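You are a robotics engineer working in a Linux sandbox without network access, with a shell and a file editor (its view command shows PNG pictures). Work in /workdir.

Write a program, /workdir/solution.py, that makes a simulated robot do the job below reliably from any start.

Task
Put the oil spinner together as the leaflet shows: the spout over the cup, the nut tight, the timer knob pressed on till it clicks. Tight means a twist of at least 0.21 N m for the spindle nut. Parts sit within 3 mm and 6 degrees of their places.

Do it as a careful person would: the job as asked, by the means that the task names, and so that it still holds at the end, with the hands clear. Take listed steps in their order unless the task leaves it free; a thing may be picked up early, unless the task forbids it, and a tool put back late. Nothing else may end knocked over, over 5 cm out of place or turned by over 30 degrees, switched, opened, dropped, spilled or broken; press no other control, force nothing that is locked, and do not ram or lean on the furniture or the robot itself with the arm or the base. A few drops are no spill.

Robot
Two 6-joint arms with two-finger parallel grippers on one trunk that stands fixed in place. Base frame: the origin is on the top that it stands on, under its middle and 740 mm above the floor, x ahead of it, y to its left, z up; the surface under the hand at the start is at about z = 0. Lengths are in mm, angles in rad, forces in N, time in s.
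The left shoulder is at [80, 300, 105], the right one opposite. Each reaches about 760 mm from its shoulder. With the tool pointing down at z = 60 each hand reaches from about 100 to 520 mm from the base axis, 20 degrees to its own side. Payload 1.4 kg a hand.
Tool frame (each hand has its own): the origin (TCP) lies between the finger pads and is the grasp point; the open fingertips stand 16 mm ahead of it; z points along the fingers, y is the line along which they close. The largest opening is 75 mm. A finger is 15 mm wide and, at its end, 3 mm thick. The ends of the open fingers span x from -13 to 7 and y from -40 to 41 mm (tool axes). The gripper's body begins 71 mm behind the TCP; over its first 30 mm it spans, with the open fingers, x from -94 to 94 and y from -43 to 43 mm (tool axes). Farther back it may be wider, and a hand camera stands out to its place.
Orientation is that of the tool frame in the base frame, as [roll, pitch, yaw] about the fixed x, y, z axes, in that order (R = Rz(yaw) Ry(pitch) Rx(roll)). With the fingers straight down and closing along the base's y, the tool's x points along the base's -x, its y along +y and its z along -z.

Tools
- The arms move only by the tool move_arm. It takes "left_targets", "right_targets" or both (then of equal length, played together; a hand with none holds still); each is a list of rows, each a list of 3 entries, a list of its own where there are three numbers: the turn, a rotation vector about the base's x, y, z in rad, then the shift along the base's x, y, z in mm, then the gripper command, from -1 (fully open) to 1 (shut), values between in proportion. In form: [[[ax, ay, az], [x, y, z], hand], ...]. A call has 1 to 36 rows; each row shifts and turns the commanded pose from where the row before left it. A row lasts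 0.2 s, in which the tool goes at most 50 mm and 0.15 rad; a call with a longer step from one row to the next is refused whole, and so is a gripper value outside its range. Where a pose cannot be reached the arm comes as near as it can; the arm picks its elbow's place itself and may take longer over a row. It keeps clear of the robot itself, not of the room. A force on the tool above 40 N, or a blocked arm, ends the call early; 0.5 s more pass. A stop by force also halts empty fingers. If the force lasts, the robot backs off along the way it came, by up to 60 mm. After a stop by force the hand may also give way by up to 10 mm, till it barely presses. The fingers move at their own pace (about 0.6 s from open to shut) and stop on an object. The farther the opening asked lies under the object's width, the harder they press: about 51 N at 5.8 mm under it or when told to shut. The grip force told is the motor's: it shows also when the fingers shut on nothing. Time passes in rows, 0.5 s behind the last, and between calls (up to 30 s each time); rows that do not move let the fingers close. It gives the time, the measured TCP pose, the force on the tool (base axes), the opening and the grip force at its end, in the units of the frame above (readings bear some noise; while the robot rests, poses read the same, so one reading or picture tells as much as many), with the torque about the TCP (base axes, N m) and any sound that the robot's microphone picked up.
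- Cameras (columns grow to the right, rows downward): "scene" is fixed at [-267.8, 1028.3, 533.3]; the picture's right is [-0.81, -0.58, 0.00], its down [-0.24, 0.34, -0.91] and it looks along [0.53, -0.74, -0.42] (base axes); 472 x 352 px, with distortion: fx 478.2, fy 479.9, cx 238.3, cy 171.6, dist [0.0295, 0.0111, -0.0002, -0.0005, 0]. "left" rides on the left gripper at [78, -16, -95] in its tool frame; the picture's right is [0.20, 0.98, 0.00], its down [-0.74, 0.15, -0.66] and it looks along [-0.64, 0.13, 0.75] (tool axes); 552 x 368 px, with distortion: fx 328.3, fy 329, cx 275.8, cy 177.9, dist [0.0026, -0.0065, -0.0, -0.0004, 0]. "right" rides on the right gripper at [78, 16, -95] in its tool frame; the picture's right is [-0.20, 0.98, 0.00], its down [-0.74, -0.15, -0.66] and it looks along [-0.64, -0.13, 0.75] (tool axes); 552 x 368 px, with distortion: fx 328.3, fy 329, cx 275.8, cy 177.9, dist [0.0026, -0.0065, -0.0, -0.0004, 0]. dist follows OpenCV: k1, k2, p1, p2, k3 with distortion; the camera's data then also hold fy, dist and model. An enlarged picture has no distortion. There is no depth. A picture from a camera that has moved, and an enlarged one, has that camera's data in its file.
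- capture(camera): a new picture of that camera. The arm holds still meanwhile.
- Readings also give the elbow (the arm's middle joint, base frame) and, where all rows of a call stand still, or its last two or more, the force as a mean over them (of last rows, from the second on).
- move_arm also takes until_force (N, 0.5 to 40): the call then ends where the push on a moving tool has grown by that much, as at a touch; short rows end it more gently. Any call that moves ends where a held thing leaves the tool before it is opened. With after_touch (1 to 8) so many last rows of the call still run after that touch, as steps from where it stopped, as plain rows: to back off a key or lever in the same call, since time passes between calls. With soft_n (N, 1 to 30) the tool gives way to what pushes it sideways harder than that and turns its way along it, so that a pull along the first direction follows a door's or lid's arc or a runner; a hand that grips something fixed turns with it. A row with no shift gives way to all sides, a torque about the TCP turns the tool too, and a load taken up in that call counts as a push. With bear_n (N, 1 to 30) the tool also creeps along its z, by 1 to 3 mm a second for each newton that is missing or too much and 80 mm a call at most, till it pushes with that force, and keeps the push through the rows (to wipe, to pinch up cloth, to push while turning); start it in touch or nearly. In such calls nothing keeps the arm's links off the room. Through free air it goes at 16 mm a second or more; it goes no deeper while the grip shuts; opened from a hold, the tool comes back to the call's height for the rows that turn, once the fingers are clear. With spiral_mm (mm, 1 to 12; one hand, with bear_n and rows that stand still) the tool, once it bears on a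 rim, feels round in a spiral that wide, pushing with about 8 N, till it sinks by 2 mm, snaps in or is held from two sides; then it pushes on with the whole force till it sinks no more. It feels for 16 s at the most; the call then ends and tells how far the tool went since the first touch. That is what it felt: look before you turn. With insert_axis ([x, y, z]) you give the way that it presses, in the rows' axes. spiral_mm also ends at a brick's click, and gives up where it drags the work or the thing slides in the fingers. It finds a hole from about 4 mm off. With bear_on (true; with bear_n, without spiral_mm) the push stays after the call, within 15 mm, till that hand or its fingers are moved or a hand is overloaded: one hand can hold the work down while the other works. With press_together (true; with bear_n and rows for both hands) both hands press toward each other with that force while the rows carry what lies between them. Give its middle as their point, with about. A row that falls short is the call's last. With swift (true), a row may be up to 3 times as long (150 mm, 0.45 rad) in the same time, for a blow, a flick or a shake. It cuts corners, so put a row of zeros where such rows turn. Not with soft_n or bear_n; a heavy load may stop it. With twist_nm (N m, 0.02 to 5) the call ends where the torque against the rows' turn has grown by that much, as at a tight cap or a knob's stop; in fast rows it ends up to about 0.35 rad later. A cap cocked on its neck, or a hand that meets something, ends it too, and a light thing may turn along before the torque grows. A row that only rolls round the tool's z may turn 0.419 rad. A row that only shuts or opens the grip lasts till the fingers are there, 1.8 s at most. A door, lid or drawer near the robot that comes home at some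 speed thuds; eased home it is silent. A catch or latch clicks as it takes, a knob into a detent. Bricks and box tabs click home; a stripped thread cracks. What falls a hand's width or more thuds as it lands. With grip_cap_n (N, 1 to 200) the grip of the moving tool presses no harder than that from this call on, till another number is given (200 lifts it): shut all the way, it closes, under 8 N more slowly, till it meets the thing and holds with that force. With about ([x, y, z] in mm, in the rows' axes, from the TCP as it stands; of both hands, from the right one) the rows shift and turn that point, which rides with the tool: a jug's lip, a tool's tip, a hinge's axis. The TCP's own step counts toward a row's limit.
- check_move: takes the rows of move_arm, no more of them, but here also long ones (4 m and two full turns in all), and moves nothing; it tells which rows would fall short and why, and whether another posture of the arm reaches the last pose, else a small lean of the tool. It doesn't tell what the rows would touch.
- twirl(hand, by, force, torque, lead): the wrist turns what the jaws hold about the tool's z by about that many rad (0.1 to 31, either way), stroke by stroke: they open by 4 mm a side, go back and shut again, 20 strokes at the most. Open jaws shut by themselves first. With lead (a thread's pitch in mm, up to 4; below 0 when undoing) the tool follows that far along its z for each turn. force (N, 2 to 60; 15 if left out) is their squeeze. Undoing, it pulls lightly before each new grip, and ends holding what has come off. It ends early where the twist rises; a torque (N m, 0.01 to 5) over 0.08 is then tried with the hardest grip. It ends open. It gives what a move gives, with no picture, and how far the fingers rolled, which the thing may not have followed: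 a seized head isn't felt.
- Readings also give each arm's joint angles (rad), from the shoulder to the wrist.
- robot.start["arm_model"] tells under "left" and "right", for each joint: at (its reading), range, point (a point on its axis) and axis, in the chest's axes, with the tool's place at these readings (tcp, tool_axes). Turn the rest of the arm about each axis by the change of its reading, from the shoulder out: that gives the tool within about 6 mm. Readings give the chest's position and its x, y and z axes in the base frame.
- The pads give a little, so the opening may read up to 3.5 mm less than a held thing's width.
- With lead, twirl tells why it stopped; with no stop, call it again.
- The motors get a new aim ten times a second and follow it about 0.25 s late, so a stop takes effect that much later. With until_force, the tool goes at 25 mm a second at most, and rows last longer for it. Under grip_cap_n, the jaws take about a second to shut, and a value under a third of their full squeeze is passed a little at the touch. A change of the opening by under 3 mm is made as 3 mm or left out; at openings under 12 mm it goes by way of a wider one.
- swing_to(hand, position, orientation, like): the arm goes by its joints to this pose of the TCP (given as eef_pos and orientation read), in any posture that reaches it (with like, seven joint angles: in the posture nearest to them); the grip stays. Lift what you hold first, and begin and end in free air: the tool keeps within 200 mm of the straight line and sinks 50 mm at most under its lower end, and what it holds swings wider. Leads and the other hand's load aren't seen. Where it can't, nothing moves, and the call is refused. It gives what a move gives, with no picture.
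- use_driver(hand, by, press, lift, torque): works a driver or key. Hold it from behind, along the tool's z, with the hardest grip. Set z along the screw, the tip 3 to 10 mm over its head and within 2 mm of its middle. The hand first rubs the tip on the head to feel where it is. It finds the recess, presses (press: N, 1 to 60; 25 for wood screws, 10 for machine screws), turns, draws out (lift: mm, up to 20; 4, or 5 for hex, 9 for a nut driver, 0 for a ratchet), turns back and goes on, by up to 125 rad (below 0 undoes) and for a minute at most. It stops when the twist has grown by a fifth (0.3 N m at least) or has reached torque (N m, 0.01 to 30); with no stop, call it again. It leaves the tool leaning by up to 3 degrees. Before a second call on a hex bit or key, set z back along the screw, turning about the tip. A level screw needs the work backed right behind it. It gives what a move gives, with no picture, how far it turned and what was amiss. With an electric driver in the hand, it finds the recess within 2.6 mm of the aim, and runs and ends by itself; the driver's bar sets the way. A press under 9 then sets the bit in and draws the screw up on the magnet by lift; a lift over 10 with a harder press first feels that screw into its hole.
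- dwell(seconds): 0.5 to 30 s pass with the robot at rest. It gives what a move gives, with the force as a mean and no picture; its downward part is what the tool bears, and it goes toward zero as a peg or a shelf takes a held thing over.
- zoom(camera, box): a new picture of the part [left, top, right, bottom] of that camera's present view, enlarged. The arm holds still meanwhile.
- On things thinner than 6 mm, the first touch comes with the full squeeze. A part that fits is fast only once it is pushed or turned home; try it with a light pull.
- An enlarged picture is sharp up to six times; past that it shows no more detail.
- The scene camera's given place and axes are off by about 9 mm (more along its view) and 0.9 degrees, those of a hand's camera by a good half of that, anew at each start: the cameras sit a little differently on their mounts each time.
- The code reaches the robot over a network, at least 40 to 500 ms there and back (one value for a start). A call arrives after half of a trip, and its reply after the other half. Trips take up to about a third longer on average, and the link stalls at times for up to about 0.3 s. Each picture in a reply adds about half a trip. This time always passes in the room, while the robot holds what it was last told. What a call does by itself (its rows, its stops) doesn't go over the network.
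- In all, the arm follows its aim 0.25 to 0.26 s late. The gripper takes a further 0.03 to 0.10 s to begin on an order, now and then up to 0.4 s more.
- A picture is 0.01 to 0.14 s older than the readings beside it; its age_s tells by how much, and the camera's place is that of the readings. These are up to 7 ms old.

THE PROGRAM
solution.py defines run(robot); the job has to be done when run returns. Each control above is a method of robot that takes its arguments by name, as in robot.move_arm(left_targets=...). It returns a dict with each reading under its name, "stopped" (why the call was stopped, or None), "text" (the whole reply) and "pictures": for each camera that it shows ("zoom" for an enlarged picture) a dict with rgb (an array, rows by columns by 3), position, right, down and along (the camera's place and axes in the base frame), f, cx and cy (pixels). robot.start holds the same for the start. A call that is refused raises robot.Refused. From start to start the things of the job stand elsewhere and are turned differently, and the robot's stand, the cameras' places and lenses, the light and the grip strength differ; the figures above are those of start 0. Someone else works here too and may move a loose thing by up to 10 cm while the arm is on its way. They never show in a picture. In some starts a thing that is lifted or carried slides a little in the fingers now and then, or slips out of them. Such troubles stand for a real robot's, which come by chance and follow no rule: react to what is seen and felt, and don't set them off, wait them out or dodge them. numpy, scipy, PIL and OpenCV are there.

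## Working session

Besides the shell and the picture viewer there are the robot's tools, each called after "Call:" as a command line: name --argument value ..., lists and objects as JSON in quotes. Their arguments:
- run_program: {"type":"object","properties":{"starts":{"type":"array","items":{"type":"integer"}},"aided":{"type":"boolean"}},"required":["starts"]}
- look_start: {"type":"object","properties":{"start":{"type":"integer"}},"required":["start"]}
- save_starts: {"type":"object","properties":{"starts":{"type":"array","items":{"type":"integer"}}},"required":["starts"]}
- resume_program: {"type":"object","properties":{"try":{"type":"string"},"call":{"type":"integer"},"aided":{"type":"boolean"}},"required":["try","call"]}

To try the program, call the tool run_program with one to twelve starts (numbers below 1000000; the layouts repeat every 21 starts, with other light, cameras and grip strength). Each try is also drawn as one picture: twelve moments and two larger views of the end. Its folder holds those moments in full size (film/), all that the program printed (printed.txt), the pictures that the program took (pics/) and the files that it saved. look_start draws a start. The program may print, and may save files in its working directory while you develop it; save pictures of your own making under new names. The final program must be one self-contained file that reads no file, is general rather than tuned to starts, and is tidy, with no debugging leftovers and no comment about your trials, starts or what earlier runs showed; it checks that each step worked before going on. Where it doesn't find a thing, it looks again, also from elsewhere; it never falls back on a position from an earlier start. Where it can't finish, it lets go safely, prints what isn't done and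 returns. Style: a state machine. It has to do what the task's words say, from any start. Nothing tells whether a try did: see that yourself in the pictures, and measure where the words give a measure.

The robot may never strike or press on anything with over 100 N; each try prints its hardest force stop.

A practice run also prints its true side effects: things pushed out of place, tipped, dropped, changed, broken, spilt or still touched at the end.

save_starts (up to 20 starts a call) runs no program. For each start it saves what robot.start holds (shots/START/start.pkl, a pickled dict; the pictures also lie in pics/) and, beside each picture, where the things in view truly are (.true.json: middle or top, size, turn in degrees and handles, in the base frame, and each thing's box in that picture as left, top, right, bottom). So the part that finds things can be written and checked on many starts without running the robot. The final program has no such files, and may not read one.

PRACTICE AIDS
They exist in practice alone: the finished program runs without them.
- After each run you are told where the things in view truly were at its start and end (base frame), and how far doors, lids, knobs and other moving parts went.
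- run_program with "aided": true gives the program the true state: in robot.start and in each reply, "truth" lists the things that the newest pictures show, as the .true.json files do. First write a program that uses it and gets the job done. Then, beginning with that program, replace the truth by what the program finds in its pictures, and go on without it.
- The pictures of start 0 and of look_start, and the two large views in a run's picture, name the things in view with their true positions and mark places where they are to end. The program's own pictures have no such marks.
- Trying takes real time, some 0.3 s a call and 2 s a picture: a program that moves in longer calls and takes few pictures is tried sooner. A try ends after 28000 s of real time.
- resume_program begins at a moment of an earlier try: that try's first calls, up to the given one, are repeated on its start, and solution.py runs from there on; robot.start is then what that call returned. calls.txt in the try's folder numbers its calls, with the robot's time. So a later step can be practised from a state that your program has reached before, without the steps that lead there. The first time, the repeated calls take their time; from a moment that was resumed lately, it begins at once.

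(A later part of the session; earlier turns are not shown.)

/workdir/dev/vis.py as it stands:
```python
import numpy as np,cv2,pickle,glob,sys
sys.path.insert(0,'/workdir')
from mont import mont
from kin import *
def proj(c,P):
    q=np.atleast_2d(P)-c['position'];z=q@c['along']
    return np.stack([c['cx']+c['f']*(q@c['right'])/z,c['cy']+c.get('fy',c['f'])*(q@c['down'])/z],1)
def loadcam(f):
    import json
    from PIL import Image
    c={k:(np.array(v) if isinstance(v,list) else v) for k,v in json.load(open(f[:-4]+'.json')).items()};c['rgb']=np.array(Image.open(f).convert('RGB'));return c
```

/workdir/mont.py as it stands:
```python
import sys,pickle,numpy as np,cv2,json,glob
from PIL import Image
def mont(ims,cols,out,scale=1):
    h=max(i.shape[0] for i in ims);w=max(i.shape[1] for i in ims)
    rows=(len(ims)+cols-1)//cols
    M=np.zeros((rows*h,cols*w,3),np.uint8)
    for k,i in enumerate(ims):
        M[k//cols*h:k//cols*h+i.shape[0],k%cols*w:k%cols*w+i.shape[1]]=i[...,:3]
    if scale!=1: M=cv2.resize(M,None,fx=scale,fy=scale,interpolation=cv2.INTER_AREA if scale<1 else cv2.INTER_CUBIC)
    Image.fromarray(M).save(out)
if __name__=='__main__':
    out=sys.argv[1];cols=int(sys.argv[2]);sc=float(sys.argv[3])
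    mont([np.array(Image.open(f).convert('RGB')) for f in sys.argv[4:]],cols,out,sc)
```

```bash
cd /workdir/dev
cat > a_core.py <<'E'
"""Assembles the oil spinner: cup, drum, seal, hub, basket, nut, lid, timer knob.

The hand cameras fit shape models to edges. One Kalman filter holds the places of
the parts together with the arms' joint and camera errors, so that every picture
also calibrates the arm that took it. Lengths are in mm, angles in rad.
"""
from dataclasses import dataclass, field

import cv2
import numpy as np
from scipy.ndimage import gaussian_filter1d, maximum_filter, maximum_filter1d
from scipy.spatial import ConvexHull
from scipy.spatial.transform import Rotation

PI = np.pi
DEG = PI / 180
UP = np.array([0.0, 0.0, 1.0])
HANDS = ("left", "right")
SIDE = {"left": 1, "right": -1}
OTHER = {"left": "right", "right": "left"}


# ---------------------------------------------------------------- geometry

def turn(axis, angle):
    """Rotation(s) about the x (0), y (1) or z (2) axis."""
    angle = np.asarray(angle, float)
    i, j = (axis + 1) % 3, (axis + 2) % 3
    rot = np.zeros(angle.shape + (3, 3))
    rot[..., axis, axis] = 1
    rot[..., i, i] = rot[..., j, j] = np.cos(angle)
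    rot[..., j, i] = np.sin(angle)
    rot[..., i, j] = -rot[..., j, i]
    return rot


def frame(position=(0, 0, 0), rot=np.eye(3)):
    position, rot = np.asarray(position, float), np.asarray(rot, float)
    pose = np.zeros(np.broadcast_shapes(position.shape[:-1], rot.shape[:-2]) + (4, 4))
    pose[..., :3, :3], pose[..., :3, 3], pose[..., 3, 3] = rot, position, 1
    return pose


def inverse(pose):
    return np.linalg.inv(pose)


def apply(pose, points):
    """Points (n, 3) carried by one pose, or by each of many."""
    return np.asarray(points, float) @ np.swapaxes(pose[..., :3, :3], -1, -2) + pose[..., None, :3, 3]


def from_twist(twist):
    return frame(twist[..., :3], Rotation.from_rotvec(twist[..., 3:]).as_matrix())


def to_twist(pose):
    return np.concatenate([pose[..., :3, 3], Rotation.from_matrix(pose[..., :3, :3]).as_rotvec()], -1)


def shifted(pose, shift):
    return frame(pose[..., :3, 3] + shift, pose[..., :3, :3])


def turned_about(pose, point, angle):
    """The pose turned about the vertical through a point."""
    rot = turn(2, angle)
    return frame(point - rot @ point, rot) @ pose


def wrap(angle):
    return (angle + PI) % (2 * PI) - PI


def yaw_of(pose):
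    return np.arctan2(pose[1, 0], pose[0, 0])


def tilt_of(pose):
    return np.arccos(np.clip(pose[2, 2], -1, 1))


def spread(shift, angle):
    return np.concatenate([np.broadcast_to(shift, 3), np.broadcast_to(angle, 3) * DEG])


# ---------------------------------------------------------------- the arms

TOOL_DOWN = np.diag([-1.0, 1.0, -1.0])
UPPER_ARM = 264.0
FOREARM = np.array([245.0, 0.0, 60.0])
WRIST = 74.0
WRIST_TO_TCP = np.array([44.0, 0.0, 166.25])
JOINT_LOW = np.array([-2.5, -1.536, 0.42, -1.536, -1.35, -2.059])
JOINT_HIGH = np.array([2.5, 2.059, 3.0, 1.536, 1.35, 2.059])
FULL_GAP = 75.0


def root(hand):
    return np.array([60.0, 300.0 * SIDE[hand], 105.0])


def attitude(heading, lean):
    """Tool axes with level jaws, the fingers leaning from the vertical towards the heading."""
    return turn(2, heading) @ turn(1, -np.asarray(lean)) @ TOOL_DOWN


def chain(hand, q):
    """The tool's pose and the arm's joints (shoulder, elbow, wrist, wrist middle)."""
    q = np.moveaxis(np.asarray(q, float), -1, 0)
    plane = turn(2, q[0])
    shoulder = root(hand) + 20 * plane[..., 0]
    elbow = shoulder + UPPER_ARM * (plane @ turn(1, q[1]))[..., 2]
    wrist = elbow + plane @ turn(1, q[1] + q[2] - PI / 2) @ FOREARM
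    rot = plane @ turn(1, q[1] + q[2] + q[3] - PI)
    middle = wrist - WRIST * rot[..., 2]
    rot = rot @ turn(0, q[4]) @ turn(2, q[5]) @ TOOL_DOWN
    return frame(middle + rot @ WRIST_TO_TCP, rot), (shoulder, elbow, wrist, middle)


def forward(hand, q):
    return chain(hand, q)[0]


def solve(hand, pose):
    """Joint angles for tool pose(s), elbow up; a pose out of reach gives a stretched arm."""
    rot = pose[..., :3, :3]
    middle = pose[..., :3, 3] - rot @ WRIST_TO_TCP - root(hand)
    swing = np.arctan2(middle[..., 1], middle[..., 0])
    m = turn(2, -swing) @ rot @ TOOL_DOWN
    pitch = np.arctan2(m[..., 0, 2], m[..., 2, 2])
    out = np.hypot(middle[..., 0], middle[..., 1]) - 20 + WRIST * np.sin(pitch)
    up = middle[..., 2] + WRIST * np.cos(pitch)
    span, fore = np.hypot(out, up), np.linalg.norm(FOREARM)
    corner = np.arccos(np.clip((UPPER_ARM ** 2 + span ** 2 - fore ** 2) / (2 * UPPER_ARM * span), -1, 1))
    lift = PI / 2 - np.arctan2(up, out) - corner
    slope = np.arctan2(up - UPPER_ARM * np.cos(lift), out - UPPER_ARM * np.sin(lift))
    bend = np.arctan2(FOREARM[2], FOREARM[0]) - slope + PI / 2 - lift
    bend = np.where(span < UPPER_ARM + fore, bend, 0.0)
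    return np.stack([swing, lift, bend, wrap(pitch + PI - lift - bend),
                     np.arcsin(np.clip(-m[..., 1, 2], -1, 1)), np.arctan2(m[..., 1, 0], m[..., 1, 1])], -1)


def joint_room(q):
    return np.minimum(q - JOINT_LOW, JOINT_HIGH - q).min(-1)


def gravity_torques(hand, q, load):
    """Rough torques (N m) that the arm's weight and a load (kg, place in the tool) put on the joints."""
    tool, (shoulder, elbow, wrist, middle) = chain(hand, q)
    masses = [(1.4, (shoulder + elbow) / 2, 1), (1.0, (elbow + wrist) / 2, 2), (0.8, middle, 3),
              (0.7, apply(tool, [[-40, 0, -90]])[..., 0, :], 5), (load[0], apply(tool, [load[1]])[..., 0, :], 5)]
    plane = turn(2, q[..., 0])
    side_axis = (plane @ turn(1, q[..., 1:4].sum(-1) - PI))[..., 0]
    joints = [(shoulder, plane[..., 1]), (elbow, plane[..., 1]), (wrist, plane[..., 1]),
              (middle, side_axis), (middle, -tool[..., :3, 2])]
    torques = np.zeros(q.shape)
    for index, (point, axis) in enumerate(joints, 1):
        arm = sum(mass * (place - point) for mass, place, last in masses if last >= index)
        torques[..., index] = 0.00981 * (arm[..., 0] * axis[..., 1] - arm[..., 1] * axis[..., 0])
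    return torques
E
cat > b_vision.py <<'E'


# ---------------------------------------------------------------- pictures

def ramp(value, low, high):
    return np.clip((value - low) / (high - low), 0, 1)


def colour_match(rgb, colour):
    """How well colours (..., 3; 0 to 1) fit a named colour, from 0 to 1."""
    r, g, b = np.moveaxis(rgb, -1, 0)
    top = rgb.max(-1) + 0.02
    saturation = (top - 0.02 - rgb.min(-1)) / top
    if colour == "blue":
        return ramp((b - r) / top, 0.22, 0.42) * ramp((b - g) / top, -0.08, 0.04)
    if colour == "red":
        return ramp((r - g) / top, 0.3, 0.48) * ramp((g - b) / top, 0.3, 0.2)
    if colour == "yellow":
        return ramp((g - b) / top, 0.42, 0.6) * ramp(r / top, 0.6, 0.8)
    if colour == "brass":
        return ramp(saturation, 0.4, 0.75) * ramp((g - b) / top, 0.2, 0.35)
    if colour == "white":
        return ramp(saturation, 0.4, 0.22) * ramp(top, 0.25, 0.9)
    if colour == "black":
        return ramp(top, 0.48, 0.2) * ramp(saturation * top, 0.16, 0.08)
    return ramp(saturation * top, 0.3, 0.12)


class Picture:
    """An undistorted picture, with what is needed to project into it."""

    def __init__(self, hand, shot):
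        self.hand = hand
        self.focal = np.array([shot["f"], shot.get("fy", shot["f"])])
        self.centre = np.array([shot["cx"], shot["cy"]])
        rgb = np.ascontiguousarray(shot["rgb"])
        if np.any(shot.get("dist", 0)):
            matrix = np.array([[self.focal[0], 0, shot["cx"]], [0, self.focal[1], shot["cy"]], [0, 0, 1]])
            maps = cv2.initUndistortRectifyMap(matrix, np.asarray(shot["dist"], float), None, matrix,
                                               rgb.shape[1::-1], cv2.CV_32FC1)
            rgb = cv2.remap(rgb, *maps, cv2.INTER_LINEAR, borderMode=cv2.BORDER_REPLICATE)
        self.rgb = rgb.astype(np.float32) / 255
        self.size = np.array(rgb.shape[1::-1])

    def project(self, points):
        return points[..., :2] / np.maximum(points[..., 2:], 1.0) * self.focal + self.centre

    def contains(self, pixels, border=3):
        return ((pixels >= border) & (pixels <= self.size - 1 - border)).all(-1)

    def sample(self, pixels, image=None):
        pixels = pixels.astype(np.float32)
        return cv2.remap(self.rgb if image is None else image, pixels[..., 0], pixels[..., 1], cv2.INTER_LINEAR,
                         borderMode=cv2.BORDER_REPLICATE)


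def outline(picture, pose, piece):
    """Points on a convex piece's outline as a camera sees it, with their outward normals."""
    seen = apply(pose, piece.points)
    points, seen = piece.points[seen[:, 2] > 12], seen[seen[:, 2] > 12]
    if len(points) < 3:
        return np.zeros((0, 3)), np.zeros((0, 2))
    pixels = picture.project(seen)
    first = cv2.convexHull(pixels.astype(np.float32), returnPoints=False).ravel()
    second = np.roll(first, -1)
    edges = pixels[second] - pixels[first]
    lengths = np.linalg.norm(edges, axis=1) + 1e-9
    ends = np.cumsum(lengths)
    count = int(np.clip(ends[-1] / 4, 8, max(piece.samples, piece.samples * ends[-1] / 1200)))
    along = (np.arange(min(count, 600)) + 0.5) * ends[-1] / min(count, 600)
    edge = np.searchsorted(ends, along)
    share = 1 - (ends[edge] - along) / lengths[edge]
    near, far = seen[first[edge], 2], seen[second[edge], 2]
    share = share * near / (share * near + (1 - share) * far)
    result = points[first[edge]] + share[:, None] * (points[second[edge]] - points[first[edge]])
    normals = edges[edge][:, ::-1] * [1, -1] / lengths[edge, None]
    keep = (result[:, 2] >= piece.heights[0]) & (result[:, 2] <= piece.heights[1])
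    return result[keep], normals[keep]


def behind_solids(eye, points, solids):
    """Which points an upright cylinder hides from the eye (all in the cylinders' frame)."""
    hidden = np.zeros(points.shape[:-1], bool)
    ray = points - eye
    ray = ray * (1 - 1.5 / np.linalg.norm(ray, axis=-1, keepdims=True))
    flat = (ray[..., :2] ** 2).sum(-1) + 1e-9
    rise = np.where(abs(ray[..., 2]) < 1e-6, 1e-6, ray[..., 2])
    for x, y, radius, low, high, wall in solids:
        start = eye[..., :2] - [x, y]
        closest = -(ray[..., :2] * start).sum(-1) / flat
        square = closest ** 2 - ((start ** 2).sum(-1) - (radius - 1.2) ** 2) / flat
        half = np.sqrt(np.maximum(square, 0))
        levels = (low + 0.8 - eye[..., 2]) / rise, (high - 0.8 - eye[..., 2]) / rise
        enter, leave = np.maximum(np.minimum(*levels), 0), np.minimum(np.maximum(*levels), 1)
        if wall:
            hit = ((enter < closest - half) & (closest - half < leave)
                   | (enter < closest + half) & (closest + half < leave))
        else:
            hit = np.maximum(enter, closest - half) < np.minimum(leave, closest + half)
        hidden |= hit & (square > 0)
    return hidden


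def behind_hull(eye, points, planes, margin):
    """Which points a convex body, grown by a margin, hides from the eye."""
    start = eye @ planes[:, :3].T + planes[:, 3] - margin
    slope = (points - eye) @ planes[:, :3].T
    crossing = -start / np.where(abs(slope) < 1e-9, 1e-9, slope)
    enter = np.where(slope < 0, crossing, 0).max(-1)
    leave = np.where(slope >= 0, crossing, 1).min(-1)
    return enter < np.minimum(leave, 1)


def behind_gripper(eye, points, gap, margin):
    """Which points the gripper hides from the eye (all in the tool's frame)."""
    hidden = behind_hull(eye, points, HOUSING_PLANES, margin)
    for side in (1, -1):
        mirror, offset = np.array([1, side, 1]), np.array([0, gap / 2, 0])
        hidden |= behind_hull(eye * mirror - offset, points * mirror - offset, FINGER_PLANES, margin)
    return hidden


class Lines:
    """Short search lines across a model's outlines, and how much each place on them looks like the edge."""

    def __init__(self, picture, pose, pieces, visible, covariance, longest):
        parts = [outline(picture, pose, piece) for piece in pieces]
        which = np.concatenate([np.full(len(part[0]), i) for i, part in enumerate(parts)])
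        points, normals = (np.concatenate([part[k] for part in parts]) for k in (0, 1))
        seen = apply(pose, points)
        pixels = picture.project(seen)
        keep = picture.contains(pixels) & visible(points, pose)
        self.points, self.which, self.normals, self.pixels, seen = (
            a[keep] for a in (points, which, normals, pixels, seen))
        self.count = len(self.points)
        if self.count < 8:
            return
        self.scale = picture.focal[0] / seen[:, 2]
        across = np.column_stack([self.normals * picture.focal / seen[:, 2:], np.zeros(self.count)])
        across[:, 2] = -(across[:, :2] * seen[:, :2]).sum(1) / seen[:, 2]
        across = across @ pose[:3, :3]
        self.jacobian = np.hstack([across, np.cross(self.points, across)])
        self.noise = np.hypot(0.6, self.scale * np.array([piece.slack for piece in pieces])[self.which])
        doubt = np.sqrt(np.einsum("ni,ij,nj->n", self.jacobian, covariance, self.jacobian))
        self.reach = int(np.clip(3.2 * doubt.max() + 6, 8, longest))
        self.offsets = np.arange(-self.reach, self.reach + 1.0)
        self.strength = self._edges(picture, pieces)

    def _edges(self, picture, pieces):
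        grid = self.pixels[:, None] + self.offsets[:, None] * self.normals[:, None]
        tangent = self.normals[:, None, ::-1] * [1, -1]
        steps = np.arange(-3, 4.0)
        stack = np.stack([picture.sample(grid + step * tangent) for step in steps])
        colours = stack.mean(0)
        self.slope = np.linalg.norm(gaussian_filter1d(np.sqrt(colours + 0.01), 1.0, axis=1, order=1), axis=2)
        lengthwise = np.linalg.norm(np.sqrt(stack[4:].mean(0) + 0.01) - np.sqrt(stack[:3].mean(0) + 0.01), axis=2) / 4
        slope = np.maximum(self.slope - 0.7 * maximum_filter1d(lengthwise, 3, axis=1), 0)
        strength = slope ** 2 / (slope ** 2 + 0.009 ** 2) * (0.7 + 0.3 * ramp(slope, 0.01, 0.05))
        for index, piece in enumerate(pieces):
            rows = self.which == index
            if piece.colour and rows.any():
                match = np.pad(gaussian_filter1d(colour_match(colours[rows], piece.colour), 0.8, axis=1),
                               ((0, 0), (3, 3)), "edge")
                inner, outer = match[:, :-6], match[:, 6:]
                strength[rows] *= 0.08 + 0.92 * ramp(inner, 0.1, 0.5) * ramp(inner - outer, -0.25, 0.3)
        peaks = (self.slope >= maximum_filter1d(self.slope, 3, axis=1)) & picture.contains(grid, 2)
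        peaks[:, [0, -1]] = False
        return strength * peaks

    def support(self):
        """Each line's support for the edge lying at each offset."""
        gaps = self.offsets[:, None] - self.offsets
        width = np.median(self.noise) * 1.5
        near = min(int(3 * width) + 1, self.reach)
        padded = np.pad(self.strength, ((0, 0), (near, near)))
        return np.max([padded[:, near + k:near + k + len(gaps)] * np.exp(-0.5 * (k / width) ** 2)
                       for k in range(-near, near + 1)], axis=0)

    def consensus(self, mean, covariance, rng, tries=500):
        """The twist that most lines agree with, from random chains of edge choices."""
        twists, covariances = np.tile(mean, (tries, 1)), np.tile(covariance, (tries, 1, 1))
        weights = self.strength.max(1) + 0.02
        for line in rng.choice(self.count, (14, tries), p=weights / weights.sum()):
            row = self.jacobian[line]
            gain = np.einsum("tij,tj->ti", covariances, row)
            variance = (gain * row).sum(1) + 2 * self.noise[line] ** 2
            misses = self.offsets - (row * twists).sum(1)[:, None]
            odds = np.cumsum(self.strength[line] ** 2 * np.exp(-0.5 * misses ** 2 / variance[:, None]), axis=1)
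            draw = rng.random(tries) * (odds[:, -1] + 0.04)
            pick = np.minimum((odds < draw[:, None]).sum(1), len(self.offsets) - 1)
            step = gain * ((draw < odds[:, -1]) / variance)[:, None]
            twists += step * misses[np.arange(tries), pick][:, None]
            covariances -= step[:, :, None] * gain[:, None]
        support, precision = self.support(), np.linalg.inv(covariance)

        def worth(candidates):
            index = np.clip(np.rint(candidates @ self.jacobian.T).astype(int) + self.reach, 0, 2 * self.reach)
            away = candidates - mean
            return (support[np.arange(self.count), index].sum(1) * min(1.0, 80 / self.count)
                    - 0.35 * np.einsum("ti,ij,tj->t", away, precision, away))

        best = twists[np.argsort(-worth(twists))[:8]]
        best = np.array([self.refine(twist, mean, precision, (3, 2, 1.5))[0] for twist in best])
        return best[np.argmax(worth(best))]

    def refine(self, twist, mean, precision, widths):
        """Weighted least squares on the nearest edges: the twist, its equations and each line's weight."""
        rows = np.arange(self.count)
        dilution = max(1.0, self.count / 24)
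        for width in widths:
            misses = (self.offsets - (self.jacobian @ twist)[:, None]) / (width * self.noise[:, None])
            odds = self.strength * np.exp(-0.5 * misses ** 2)
            pick = np.clip(odds.argmax(1), 1, len(self.offsets) - 2)
            weight = odds[rows, pick]
            before, at, after = (self.slope[rows, pick + k] for k in (-1, 0, 1))
            found = self.offsets[pick] + np.clip((after - before) / (2 * (2 * at - before - after) + 1e-9), -0.5, 0.5)
            weighted = self.jacobian.T * weight / self.noise ** 2 / dilution
            information, vector = weighted @ self.jacobian, weighted @ found
            twist = np.linalg.solve(information + precision, vector + precision @ mean)
        return twist, information, vector, weight


@dataclass
class Fit:
    """A model's pose in a camera, and the equations that the edges give for a twist of that pose."""
    pose: np.ndarray
    information: np.ndarray
    vector: np.ndarray
    quality: float
    surprise: float
    lines: Lines
    weight: np.ndarray

    def share(self, index):
        rows = self.lines.which == index
        return self.weight[rows].sum() / max(rows.sum(), 6)


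def fit_model(picture, guess, covariance, pieces, visible, rng):
    """Fits a model to the picture's edges near a guessed pose; None where too little of it is in view."""
    pose, precision = guess, np.linalg.inv(covariance)
    for longest in (110, 30, 10, 8):
        mean = to_twist(inverse(pose) @ guess)
        lines = Lines(picture, pose, pieces, visible, covariance, longest)
        if lines.count < 8:
            return None
        if longest == 110:
            twist = lines.consensus(mean, covariance, rng)
        elif longest == 30:
            local = np.linalg.inv(precision + lines.jacobian.T @ lines.jacobian / lines.count / 4)
            twist = lines.consensus(local @ precision @ mean, local, rng, 200)
        else:
            twist, information, vector, weight = lines.refine(np.zeros(6), mean, precision, (2.5, 2, 2))
        pose = pose @ from_twist(twist)
    away = twist - mean
    return Fit(pose, information, vector - information @ twist, weight.mean(), away @ precision @ away, lines, weight)
E
cat > sh0.py <<'E'
@dataclass
class Piece:
    points: np.ndarray
    colour: str = ""
    samples: int = 48
    slack: float = 0.2
    heights: tuple = (-np.inf, np.inf)
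def lathe(*profile, at=(0,0)):
    a=np.linspace(0,2*PI,64,endpoint=False)
    return np.vstack([np.column_stack([at[0]+r*np.cos(a),at[1]+r*np.sin(a),np.full(64,z)]) for r,z in profile])
def block(xs,ys,zs): return np.array([[x,y,z] for x in xs for y in ys for z in zs],float)
E
cat > a3.py <<'E'
exec(open('a_core.py').read());exec(open('sh0.py').read());exec(open('b_vision.py').read())
import pickle,sys,glob
sys.path.insert(0,'/workdir');from mont import mont
from vis import loadcam
def campose(c): return frame(c['position'],Rotation.from_matrix(np.stack([c['right'],c['down'],c['along']],1)).as_matrix())
def fillet(r,z,f,up=1): return [(r-f+f*np.cos(a),z-up*f+up*f*np.sin(a)) for a in np.linspace(0,PI/2,5)]
def rbox(x0,x1,y,z0,z1,f): return np.vstack([lathe((f,z0),*fillet(f,z1,f),at=(x,yy))[::4] for x in (x0+f,x1-f) for yy in (-y+f,y-f)])
D=dict(R=88,H=76,F=8,HC=84,cr=14,ch=106,sr=5,sh=204,tr=4,tx=143,ty=28,tz=60,tf=4,kx=116,kz=72,rx=-133,ri=29,ro=33,rz=14,fx=-95,fy=9,fz=105,fw=2,fd=4,mid=-10)
def base(d):
    g=type('g',(),d)
    pieces=[Piece(lathe((g.R,6),*fillet(g.R,g.H,g.F),(g.cr,g.HC)),'blue',100,.5),
      Piece(lathe((g.sr,g.ch),(g.sr,g.sh)),'',60,.2,(g.ch+2,g.sh-2)),
      Piece(lathe((g.tr,g.sh),(g.tr,220),(g.tr-1,222)),'',20,.3,(g.sh+2,300)),
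      Piece(lathe((g.cr,g.HC),(g.cr,g.ch-3),(g.cr-3,g.ch)),'',30,.3),
      Piece(rbox(70,g.tx,g.ty,6,g.tz,g.tf),'blue',60,.4),
      Piece(lathe((3,g.tz),(3,g.kz-1.5),(2,g.kz),at=(g.kx,0)),'',16,.2,(g.tz+1,300)),
      Piece(lathe((g.ri,g.rz),at=(g.rx,0)),'',30,.3),Piece(lathe((g.ro,g.rz),at=(g.rx,0)),'',30,.3)]
    pieces+=[Piece(block((g.fx-g.fd,g.fx+g.fd),(s*g.fy-g.fw,s*g.fy+g.fw),(70,g.fz)),'black',20,.3,(80,300)) for s in (1,-1)]
    solids=[(0,0,g.R,6,g.H-2,0),(g.kx,0,g.ty,6,g.tz,0),(95,0,g.ty,6,g.tz,0),(0,0,g.cr,g.H,g.ch-1,0)]
    return pieces,solids
def draw(pic,pose,pieces,vis,sc=1.5,fit=None):
    im=cv2.resize((pic.rgb**.8*255).astype(np.uint8),None,fx=sc,fy=sc,interpolation=cv2.INTER_CUBIC)
    for p in pieces:
        P,n=outline(pic,pose,p);P=P[vis(P,pose)] if len(P) else P
        for u in pic.project(apply(pose,P)): cv2.circle(im,tuple(np.int32(((u+.5)*sc-.5)*8)),8,(255,0,255),-1,cv2.LINE_AA,3)
    return im
if __name__=='__main__':
  rng=np.random.default_rng(0)
  V=[('../runs/002_start6/pics/002_zoom.png',(394,172),-92),('../runs/003_start18/pics/005_zoom.png',(337,-43),172),('../runs/006_start0/pics/009_zoom.png',(305,169),4),('../runs/006_start17/pics/009_zoom.png',(246,-15),159)]
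  V+=[(f'../runs/007_start18/pics/0{k}_left.png',(337,-43),172) for k in (25,49)]
  ims=[]
  for f,xy,yaw in V:
    c=loadcam(f);pic=Picture('left',c);pieces,solids=base(D)
    W=frame([*xy,0],turn(2,yaw*DEG))@frame([-D['mid'],0,0]);G=inverse(campose(c))@W
    vis=lambda P,T:~behind_solids(inverse(T)[:3,3],P,solids)
    fit=fit_model(pic,G,np.diag(spread(14,3 if 'left' in f else 1)**2),pieces,vis,rng);print(fit.quality,fit.surprise)
    ims.append(draw(pic,fit.pose,pieces,vis,1.5 if 'zoom' in f else 1.3))
  mont(ims,2,'../m1.png')
E
time timeout 100 python3 a3.py
```

```text
0.5690387721035308 5.218941945710776
0.46917458921967914 1.380029574262162
0.3889633123236223 5.383370420738089
0.2560284782921414 1.2070823597387117
0.42307255087021783 1.882640127613204
0.4410411996041419 4.981189067283811
real	0m1.670s
user	0m2.047s
sys	0m0.108s
```

View /workdir/m1.png

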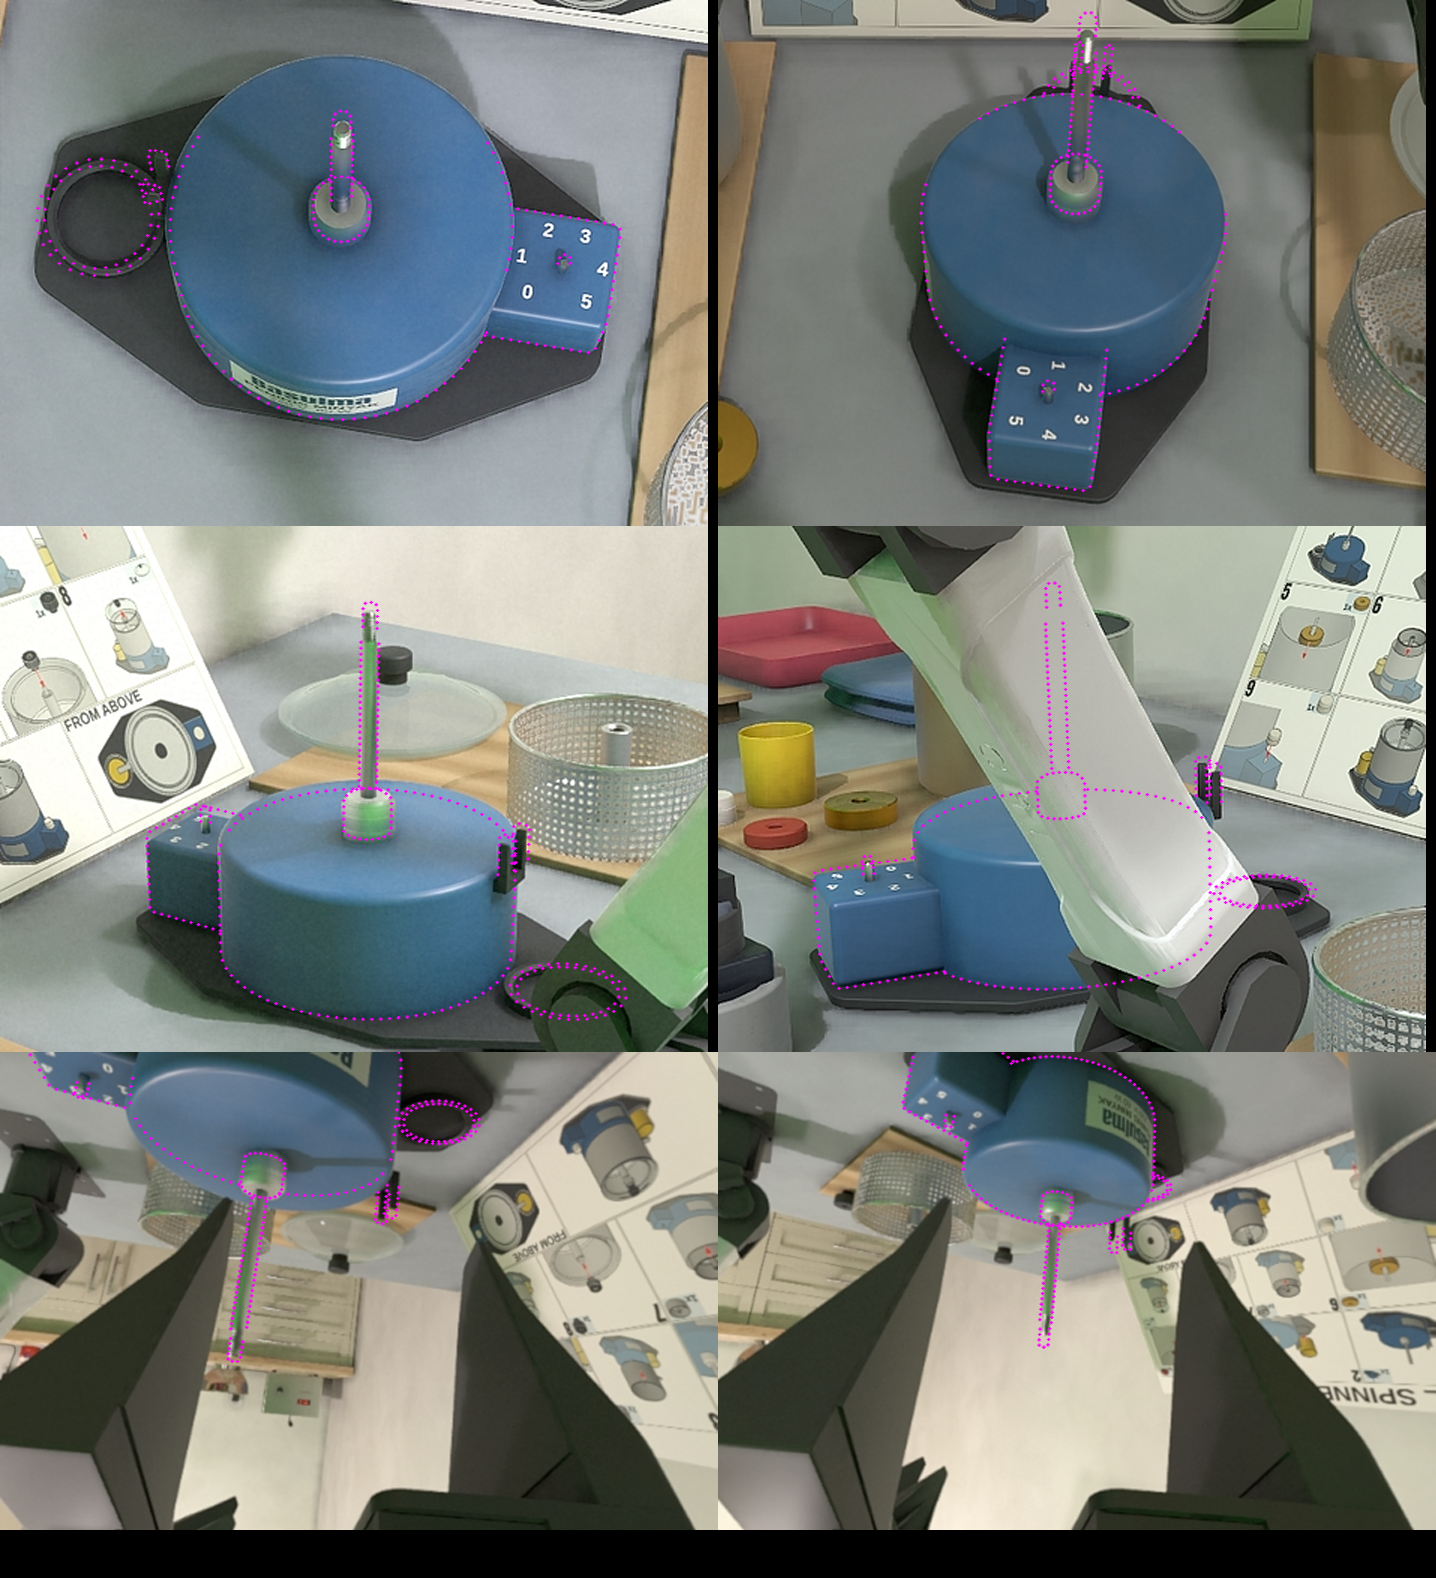

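```bash
cd /workdir/dev; cat > a4.py <<'E'
from a3 import *
from scipy.optimize import least_squares
def G(d): return type('g',(),d)
def tube(a,b,r):
    a,b=np.array(a,float),np.array(b,float);z=(b-a)/np.linalg.norm(b-a);y=np.array([0,1.,0]);x=np.cross(y,z)
    t=np.linspace(0,2*PI,24,endpoint=False);c=r*(np.outer(np.cos(t),x)+np.outer(np.sin(t),y));return np.vstack([a+c,b+c])
def drum(d):
    g=G(d);return [Piece(lathe((g.R-2,0),(g.R,2),(g.R,120)),'',80,.4,(-1,118)),Piece(lathe((90,126.5),(89,128)),'',80,.3),Piece(lathe((g.ri,127)),'',80,.3),
      Piece(tube((g.R,0,g.z0),(127.5,0,g.z1),g.sr),'',40,.3),Piece(lathe((g.tr,g.th)),'',24,.3),Piece(lathe((g.ti,g.th)),'',24,.3)],[(0,0,g.R,0,128,1)]
def basket(d):
    g=G(d);return [Piece(lathe((75,68.5),(74,70)),'',80,.3),Piece(lathe((g.ri,69)),'',80,.3),Piece(lathe((g.tr,3),(g.tr,g.th)),'',40,.3,(8,99)),Piece(lathe((g.ti,g.th)),'black',20,.3),Piece(lathe((g.R,0),(g.R,66)),'',50,.6,(-1,64))],[(0,0,g.R,0,70,1)]
def disc(R,H,col):
    def f(d):
        g=G(d);return [Piece(lathe((R-g.c,0),(R,g.c),(R,H-g.c),(R-g.c,H)),col,80),Piece(lathe((g.h,H)),'',24)],[]
    return f
def cup(d):
    g=G(d);return [Piece(lathe((g.rb-1,0),(g.rb,1),(28,56)),'yellow',80),Piece(lathe((g.ri,56)),'',50)],[]
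def nut(d):
    g=G(d);return [Piece(lathe((15.8,g.z),(15.8,23),(15,24)),'black',60),Piece(lathe((g.r,0),(g.r,g.z)),'black',24),Piece(lathe((g.h,24)),'',16)],[(0,0,16.5,g.z,24,0)]
def knob(d):
    g=G(d);return [Piece(lathe((15,0),(15,g.z),*fillet(g.r,21,g.f)),'white',60)],[]
def lid(d):
    g=G(d);return [Piece(lathe((g.r-1,g.z),(g.r,g.z+1),*fillet(g.r,60,2)),'black',40),Piece(lathe((g.nr,g.nz),(g.nr,g.z)),'black',20),Piece(lathe((92,g.f0),(92,g.f0+2)),'',100,.4),Piece(lathe((g.sr,0)),'',60,.4)],[(0,0,g.r+.5,g.z,60,0)]
M={'base':(base,dict(D,R=90,rx=-131)),'drum':(drum,dict(R=89,ri=87,z0=20,z1=14,sr=5.5,tr=16,ti=14,th=30)),'basket':(basket,dict(ri=72,tr=10,th=65,ti=5.5,R=74)),'seal':(disc(22,12,'red'),dict(c=1,h=6.3)),'hub':(disc(27,16,'brass'),dict(c=1,h=6.6)),
 'cup':(cup,dict(rb=27,ri=26.5)),'nut':(nut,dict(z=9,r=8,h=4.6)),'knob':(knob,dict(z=10,r=13.5,f=2.5)),'lid':(lid,dict(r=15,z=47,nr=11,nz=38,f0=8,sr=85))}
def sdist(pic,T,piece,U):
    s=apply(T,piece.points);px=pic.project(s[s[:,2]>12]);h=px[cv2.convexHull(px.astype(np.float32),returnPoints=False).ravel()];e=np.roll(h,-1,0)-h
    L=np.linalg.norm(e,axis=1);k=L>1e-3;n=(e[:,::-1]*[1,-1])[k]/L[k,None];return (U@n.T-(h[k]*n).sum(1)).max(1)
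def shapefit(name,views,free=None,its=5,ps=4):
    fn,d0=M[name];d=dict(d0);keys=[k for k in d if k!='mid' and (free is None or k in free)];rng=np.random.default_rng(0)
    T=[v[1] for v in views]
    for it in range(its):
        pieces,solids=fn(d);obs=[]
        for i,(pic,g,sg,*ex) in enumerate(views):
            vis=lambda P,T:~behind_solids(inverse(T)[:3,3],P,solids)&(ex[0](P,T) if ex else True)
            if it==0: T[i]=fit_model(pic,g,np.diag(sg**2),pieces,vis,rng).pose
            L=Lines(pic,T[i],pieces,vis,np.eye(6)*1e-9+np.diag([1,1,1,0,0,0]),20)
            w=np.maximum(L.noise,L.scale*[2,1.5,1,.6,.4,.4,.4][it]);o=L.strength*np.exp(-.5*(L.offsets/w[:,None])**2);k=np.clip(o.argmax(1),1,len(L.offsets)-2);r=np.arange(L.count)
            b,a,c=(L.slope[r,k+j] for j in(-1,0,1));U=L.pixels+L.normals*(L.offsets[k]+np.clip((c-b)/(2*(2*a-b-c)+1e-9),-.5,.5))[:,None];ok=o[r,k]>.25
            obs.append([(j,U[ok&(L.which==j)]) for j in range(len(pieces))])
        n=len(keys)
        def res(x):
            pcs=fn({**d,**dict(zip(keys,x[:n]))})[0];out=[(x[:n]-[d0[k] for k in keys])/ps]
            for i,(pic,g,sg,*ex) in enumerate(views):
                Ti=T[i]@from_twist(x[n+6*i:n+6*i+6]*[1,1,1,.01,.01,.01]);out.append(to_twist(inverse(g)@Ti)/sg)
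                out+=[sdist(pic,Ti,pcs[j],U) for j,U in obs[i] if len(U)]
            return np.concatenate(out)
        s=least_squares(res,np.r_[[d[k] for k in keys],np.zeros(6*len(T))],loss='cauchy',max_nfev=6,diff_step=None)
        d.update(zip(keys,s.x[:n]));T=[T[i]@from_twist(s.x[n+6*i:n+6*i+6]*[1,1,1,.01,.01,.01]) for i in range(len(T))]
    print(name,{k:round(float(v),1) for k,v in d.items()},flush=True)
    pieces,solids=fn(d);vis=lambda P,T:~behind_solids(inverse(T)[:3,3],P,solids)
    return [draw(v[0],t,pieces,vis,1 if v[0].size[0]<500 else .85) for v,t in zip(views,T)]
if __name__=='__main__':
  def V(f,p,yaw=0,off=0,tilt=1.,s=9):
    c=loadcam(f'../runs/{f}.png');W=frame(p,turn(2,yaw*DEG))@frame([off,0,0]);return Picture('left',c),inverse(campose(c))@W,spread(s,tilt)
  A,B,C,E='002_start6/pics/00%d_zoom','003_start18/pics/00%d_zoom','006_start0/pics/0%02d_zoom','006_start17/pics/0%02d_zoom'
  if sys.argv[1]=='0':
    ims=shapefit('base',[V(A%2,(394,172,0),-92,10),V(B%5,(337,-43,0),172,10),V(C%9,(305,169,0),4,10)]+[V(f'007_start18/pics/0{k}_left',(337,-43,0),172,10,3) for k in (25,29,49,53)],ps=3)[:4]
    mont(ims,2,'../m1.png',1.3)
  else:
    ims=shapefit('drum',[V(A%3,(459,544,8),250,-19,1.5),V(C%10,(441,545,8),257,-19,1.5)])
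    ims+=shapefit('basket',[V(C%11,(278,-90,8)),V(E%11,(232,-324,8)),V(A%5,(278,-90,8))])[:2]
    ims+=shapefit('seal',[V(C%12,(236,507,8)),V(E%12,(217,289,8)),V(E%14,(217,289,8))])[:1]
    ims+=shapefit('hub',[V(C%13,(166,448,4),tilt=6),V(E%13,(288,289,8))])[:1]
    ims+=shapefit('cup',[V(C%14,(283,607,8)),V(E%14,(277,385,8))])[1:]
    ims+=shapefit('nut',[V(C%16,(110,-65,0)),V(E%16,(205,-479,8))])[1:]
    ims+=shapefit('knob',[V(C%17,(82,470,0)),V(E%17,(212,368,8))])[:1]
    ims+=shapefit('lid',[V(C%15,(518,-175,8)),V(E%15,(536,-364,6),tilt=4),V(A%6,(535,-214,6),tilt=4)])
    mont(ims,4,'../m2.png',.8)
E
export OMP_NUM_THREADS=1; (timeout 250 python3 a4.py 0 & timeout 250 python3 a4.py 1; wait)
```

```text
drum {'R': 88.7, 'ri': 85.9, 'z0': 18.1, 'z1': 15.6, 'sr': 5.8, 'tr': 15.6, 'ti': 15.6, 'th': 28.0}
basket {'ri': 72.4, 'tr': 10.6, 'th': 64.3, 'ti': 5.9, 'R': 74.0}
seal {'c': 1.5, 'h': 7.0}
hub {'c': 0.7, 'h': 7.0}
cup {'rb': 26.4, 'ri': 26.4}
nut {'z': 10.3, 'r': 7.6, 'h': 5.0}
knob {'z': 11.2, 'r': 13.9, 'f': 3.3}
lid {'r': 15.6, 'z': 46.8, 'nr': 11.8, 'nz': 34.1, 'f0': 7.3, 'sr': 84.5}
base {'R': 90.5, 'H': 83.2, 'F': 8.8, 'HC': 86.1, 'cr': 15.7, 'ch': 106.0, 'sr': 4.4, 'sh': 203.9, 'tr': 3.7, 'tx': 145.3, 'ty': 30.1, 'tz': 55.1, 'tf': 3.3, 'kx': 116.8, 'kz': 69.0, 'rx': -130.8, 'ri': 29.2, 'ro': 32.0, 'rz': 12.8, 'fx': -94.2, 'fy': 10.3, 'fz': 108.9, 'fw': 2.5, 'fd': 2.1, 'mid': -10.0}
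```

View /workdir/m2.png

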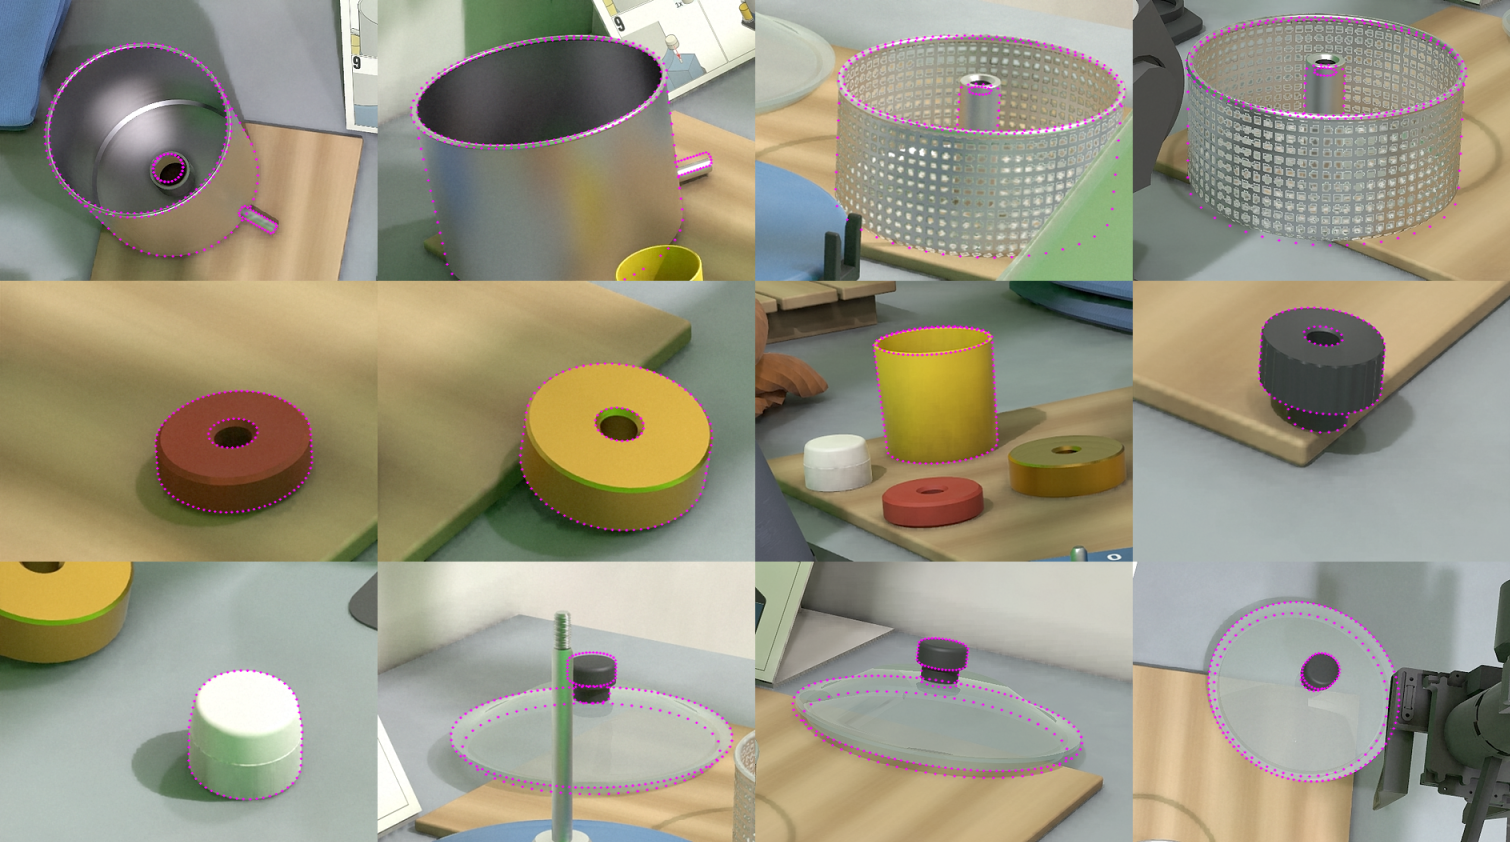

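```bash
cd /workdir/dev; cat > a5.py <<'E'
from a4 import *
def fing(d):
    g=G(d)
    P=np.array([[x,y,z] for z,xs,t in ((16,(g.x1-1,g.u1+1),g.t1-1),(15,(g.x1,g.u1),g.t1),(-4,(g.x2,g.u2),g.t2)) for x in xs for y in (g.y0,t)])
    return [Piece((P+[0,37.5,0])*[1,s,1],'black',50,.2,(-2,99)) for s in (1,-1)],[]
M['fing']=(fing,dict(x1=6.5,u1=-4,t1=3,x2=7,u2=-27,t2=7.5,y0=0))
def basket(d):
    g=G(d);return [Piece(lathe((75,g.H-1.5),(74,g.H)),'',80,.3),Piece(lathe((g.ri,g.H-1)),'',80,.3),Piece(lathe((g.tr,3),(g.tr,70)),'',40,.3,(8,99)),Piece(lathe((g.ti,69)),'black',20,.3),Piece(lathe((g.R,0),(g.R,60)),'',50,.6,(-1,58))],[(0,0,g.R,0,g.H,1)]
M['basket']=(basket,dict(H=64,ri=72.4,tr=10.6,ti=5.9,R=74))
M['drum'][1].update(R=88.7,ri=86,tr=19,ti=16.5,th=20)
if sys.argv[1]=='0':
  V=[];ms={'left':[],'right':[]}
  for s in [0,1,2,3,5,6,7,8,10,13,14,15,17,18,19]:
    d=pickle.load(open(f'../shots/{s}/start.pkl','rb'))
    for h in HANDS:
        ms[h].append(inverse(frame(d[h+'_eef_pos'],Rotation.from_euler('xyz',d[h+'_orientation']).as_matrix()))@campose(d['pictures'][h]))
  for h in HANDS:
    m=np.array(ms[h]);print(h,m[:,:3,3].mean(0),m[:,:3,3].std(0),Rotation.from_matrix(m[:,:3,:3]).mean().as_rotvec());ms[h]=frame(m[:,:3,3].mean(0),Rotation.from_matrix(m[:,:3,:3]).mean().as_matrix())
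  for s in [0,1,2,5,7,8,10,13,15,19]:
    d=pickle.load(open(f'../shots/{s}/start.pkl','rb'))
    for h in HANDS: V.append((Picture(h,d['pictures'][h]),inverse(ms[h]),spread(2.5,.4)))
  ims=shapefit('fing',V,its=4,ps=2);mont([cv2.resize(i[70:210,120:350],None,fx=1.5,fy=1.5) for i in ims[:8]],4,'../m1.png')
else:
  def V(f,p,yaw=0,off=0,tilt=1.,s=9):
    c=loadcam(f'../runs/{f}.png');W=frame(p,turn(2,yaw*DEG))@frame([off,0,0]);return Picture('left',c),inverse(campose(c))@W,spread(s,tilt)
  A,B,C,E='002_start6/pics/00%d_zoom','003_start18/pics/00%d_zoom','006_start0/pics/0%02d_zoom','006_start17/pics/0%02d_zoom'
  ims=shapefit('drum',[V(A%3,(459,544,8),250,-19,1.5),V(C%10,(441,545,8),257,-19,1.5)])[:1]
  ims+=shapefit('basket',[V(C%11,(278,-90,8)),V(E%11,(232,-324,8)),V(A%5,(278,-90,8))])[1:]
  mont(ims,3,'../m2.png')
E
export OMP_NUM_THREADS=1; (timeout 280 python3 a5.py 0 & timeout 250 python3 a5.py 1; wait); cd ..; python3 mont.py m1.png 1 1 m1.png m2.png
```

```text
drum {'R': 88.7, 'ri': 85.9, 'z0': 18.1, 'z1': 15.6, 'sr': 5.8, 'tr': 20.1, 'ti': 16.6, 'th': 19.0}
basket {'H': 65.2, 'ri': 72.5, 'tr': 10.7, 'ti': 6.6, 'R': 74.6}
left [ 77.83289822 -16.14098835 -95.29316116] [0.74319429 0.55985566 0.16765892] [-0.59931437 -0.48790038  1.30431257]
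right [ 77.83979055  16.14022746 -95.61641022] [0.39525417 0.40416589 0.10916901] [-0.5147344  -0.63261845  1.69038078]
fing {'x1': 6.4, 'u1': -6.3, 't1': 3.7, 'x2': 6.5, 'u2': -23.1, 't2': 7.0, 'y0': 1.1}
```

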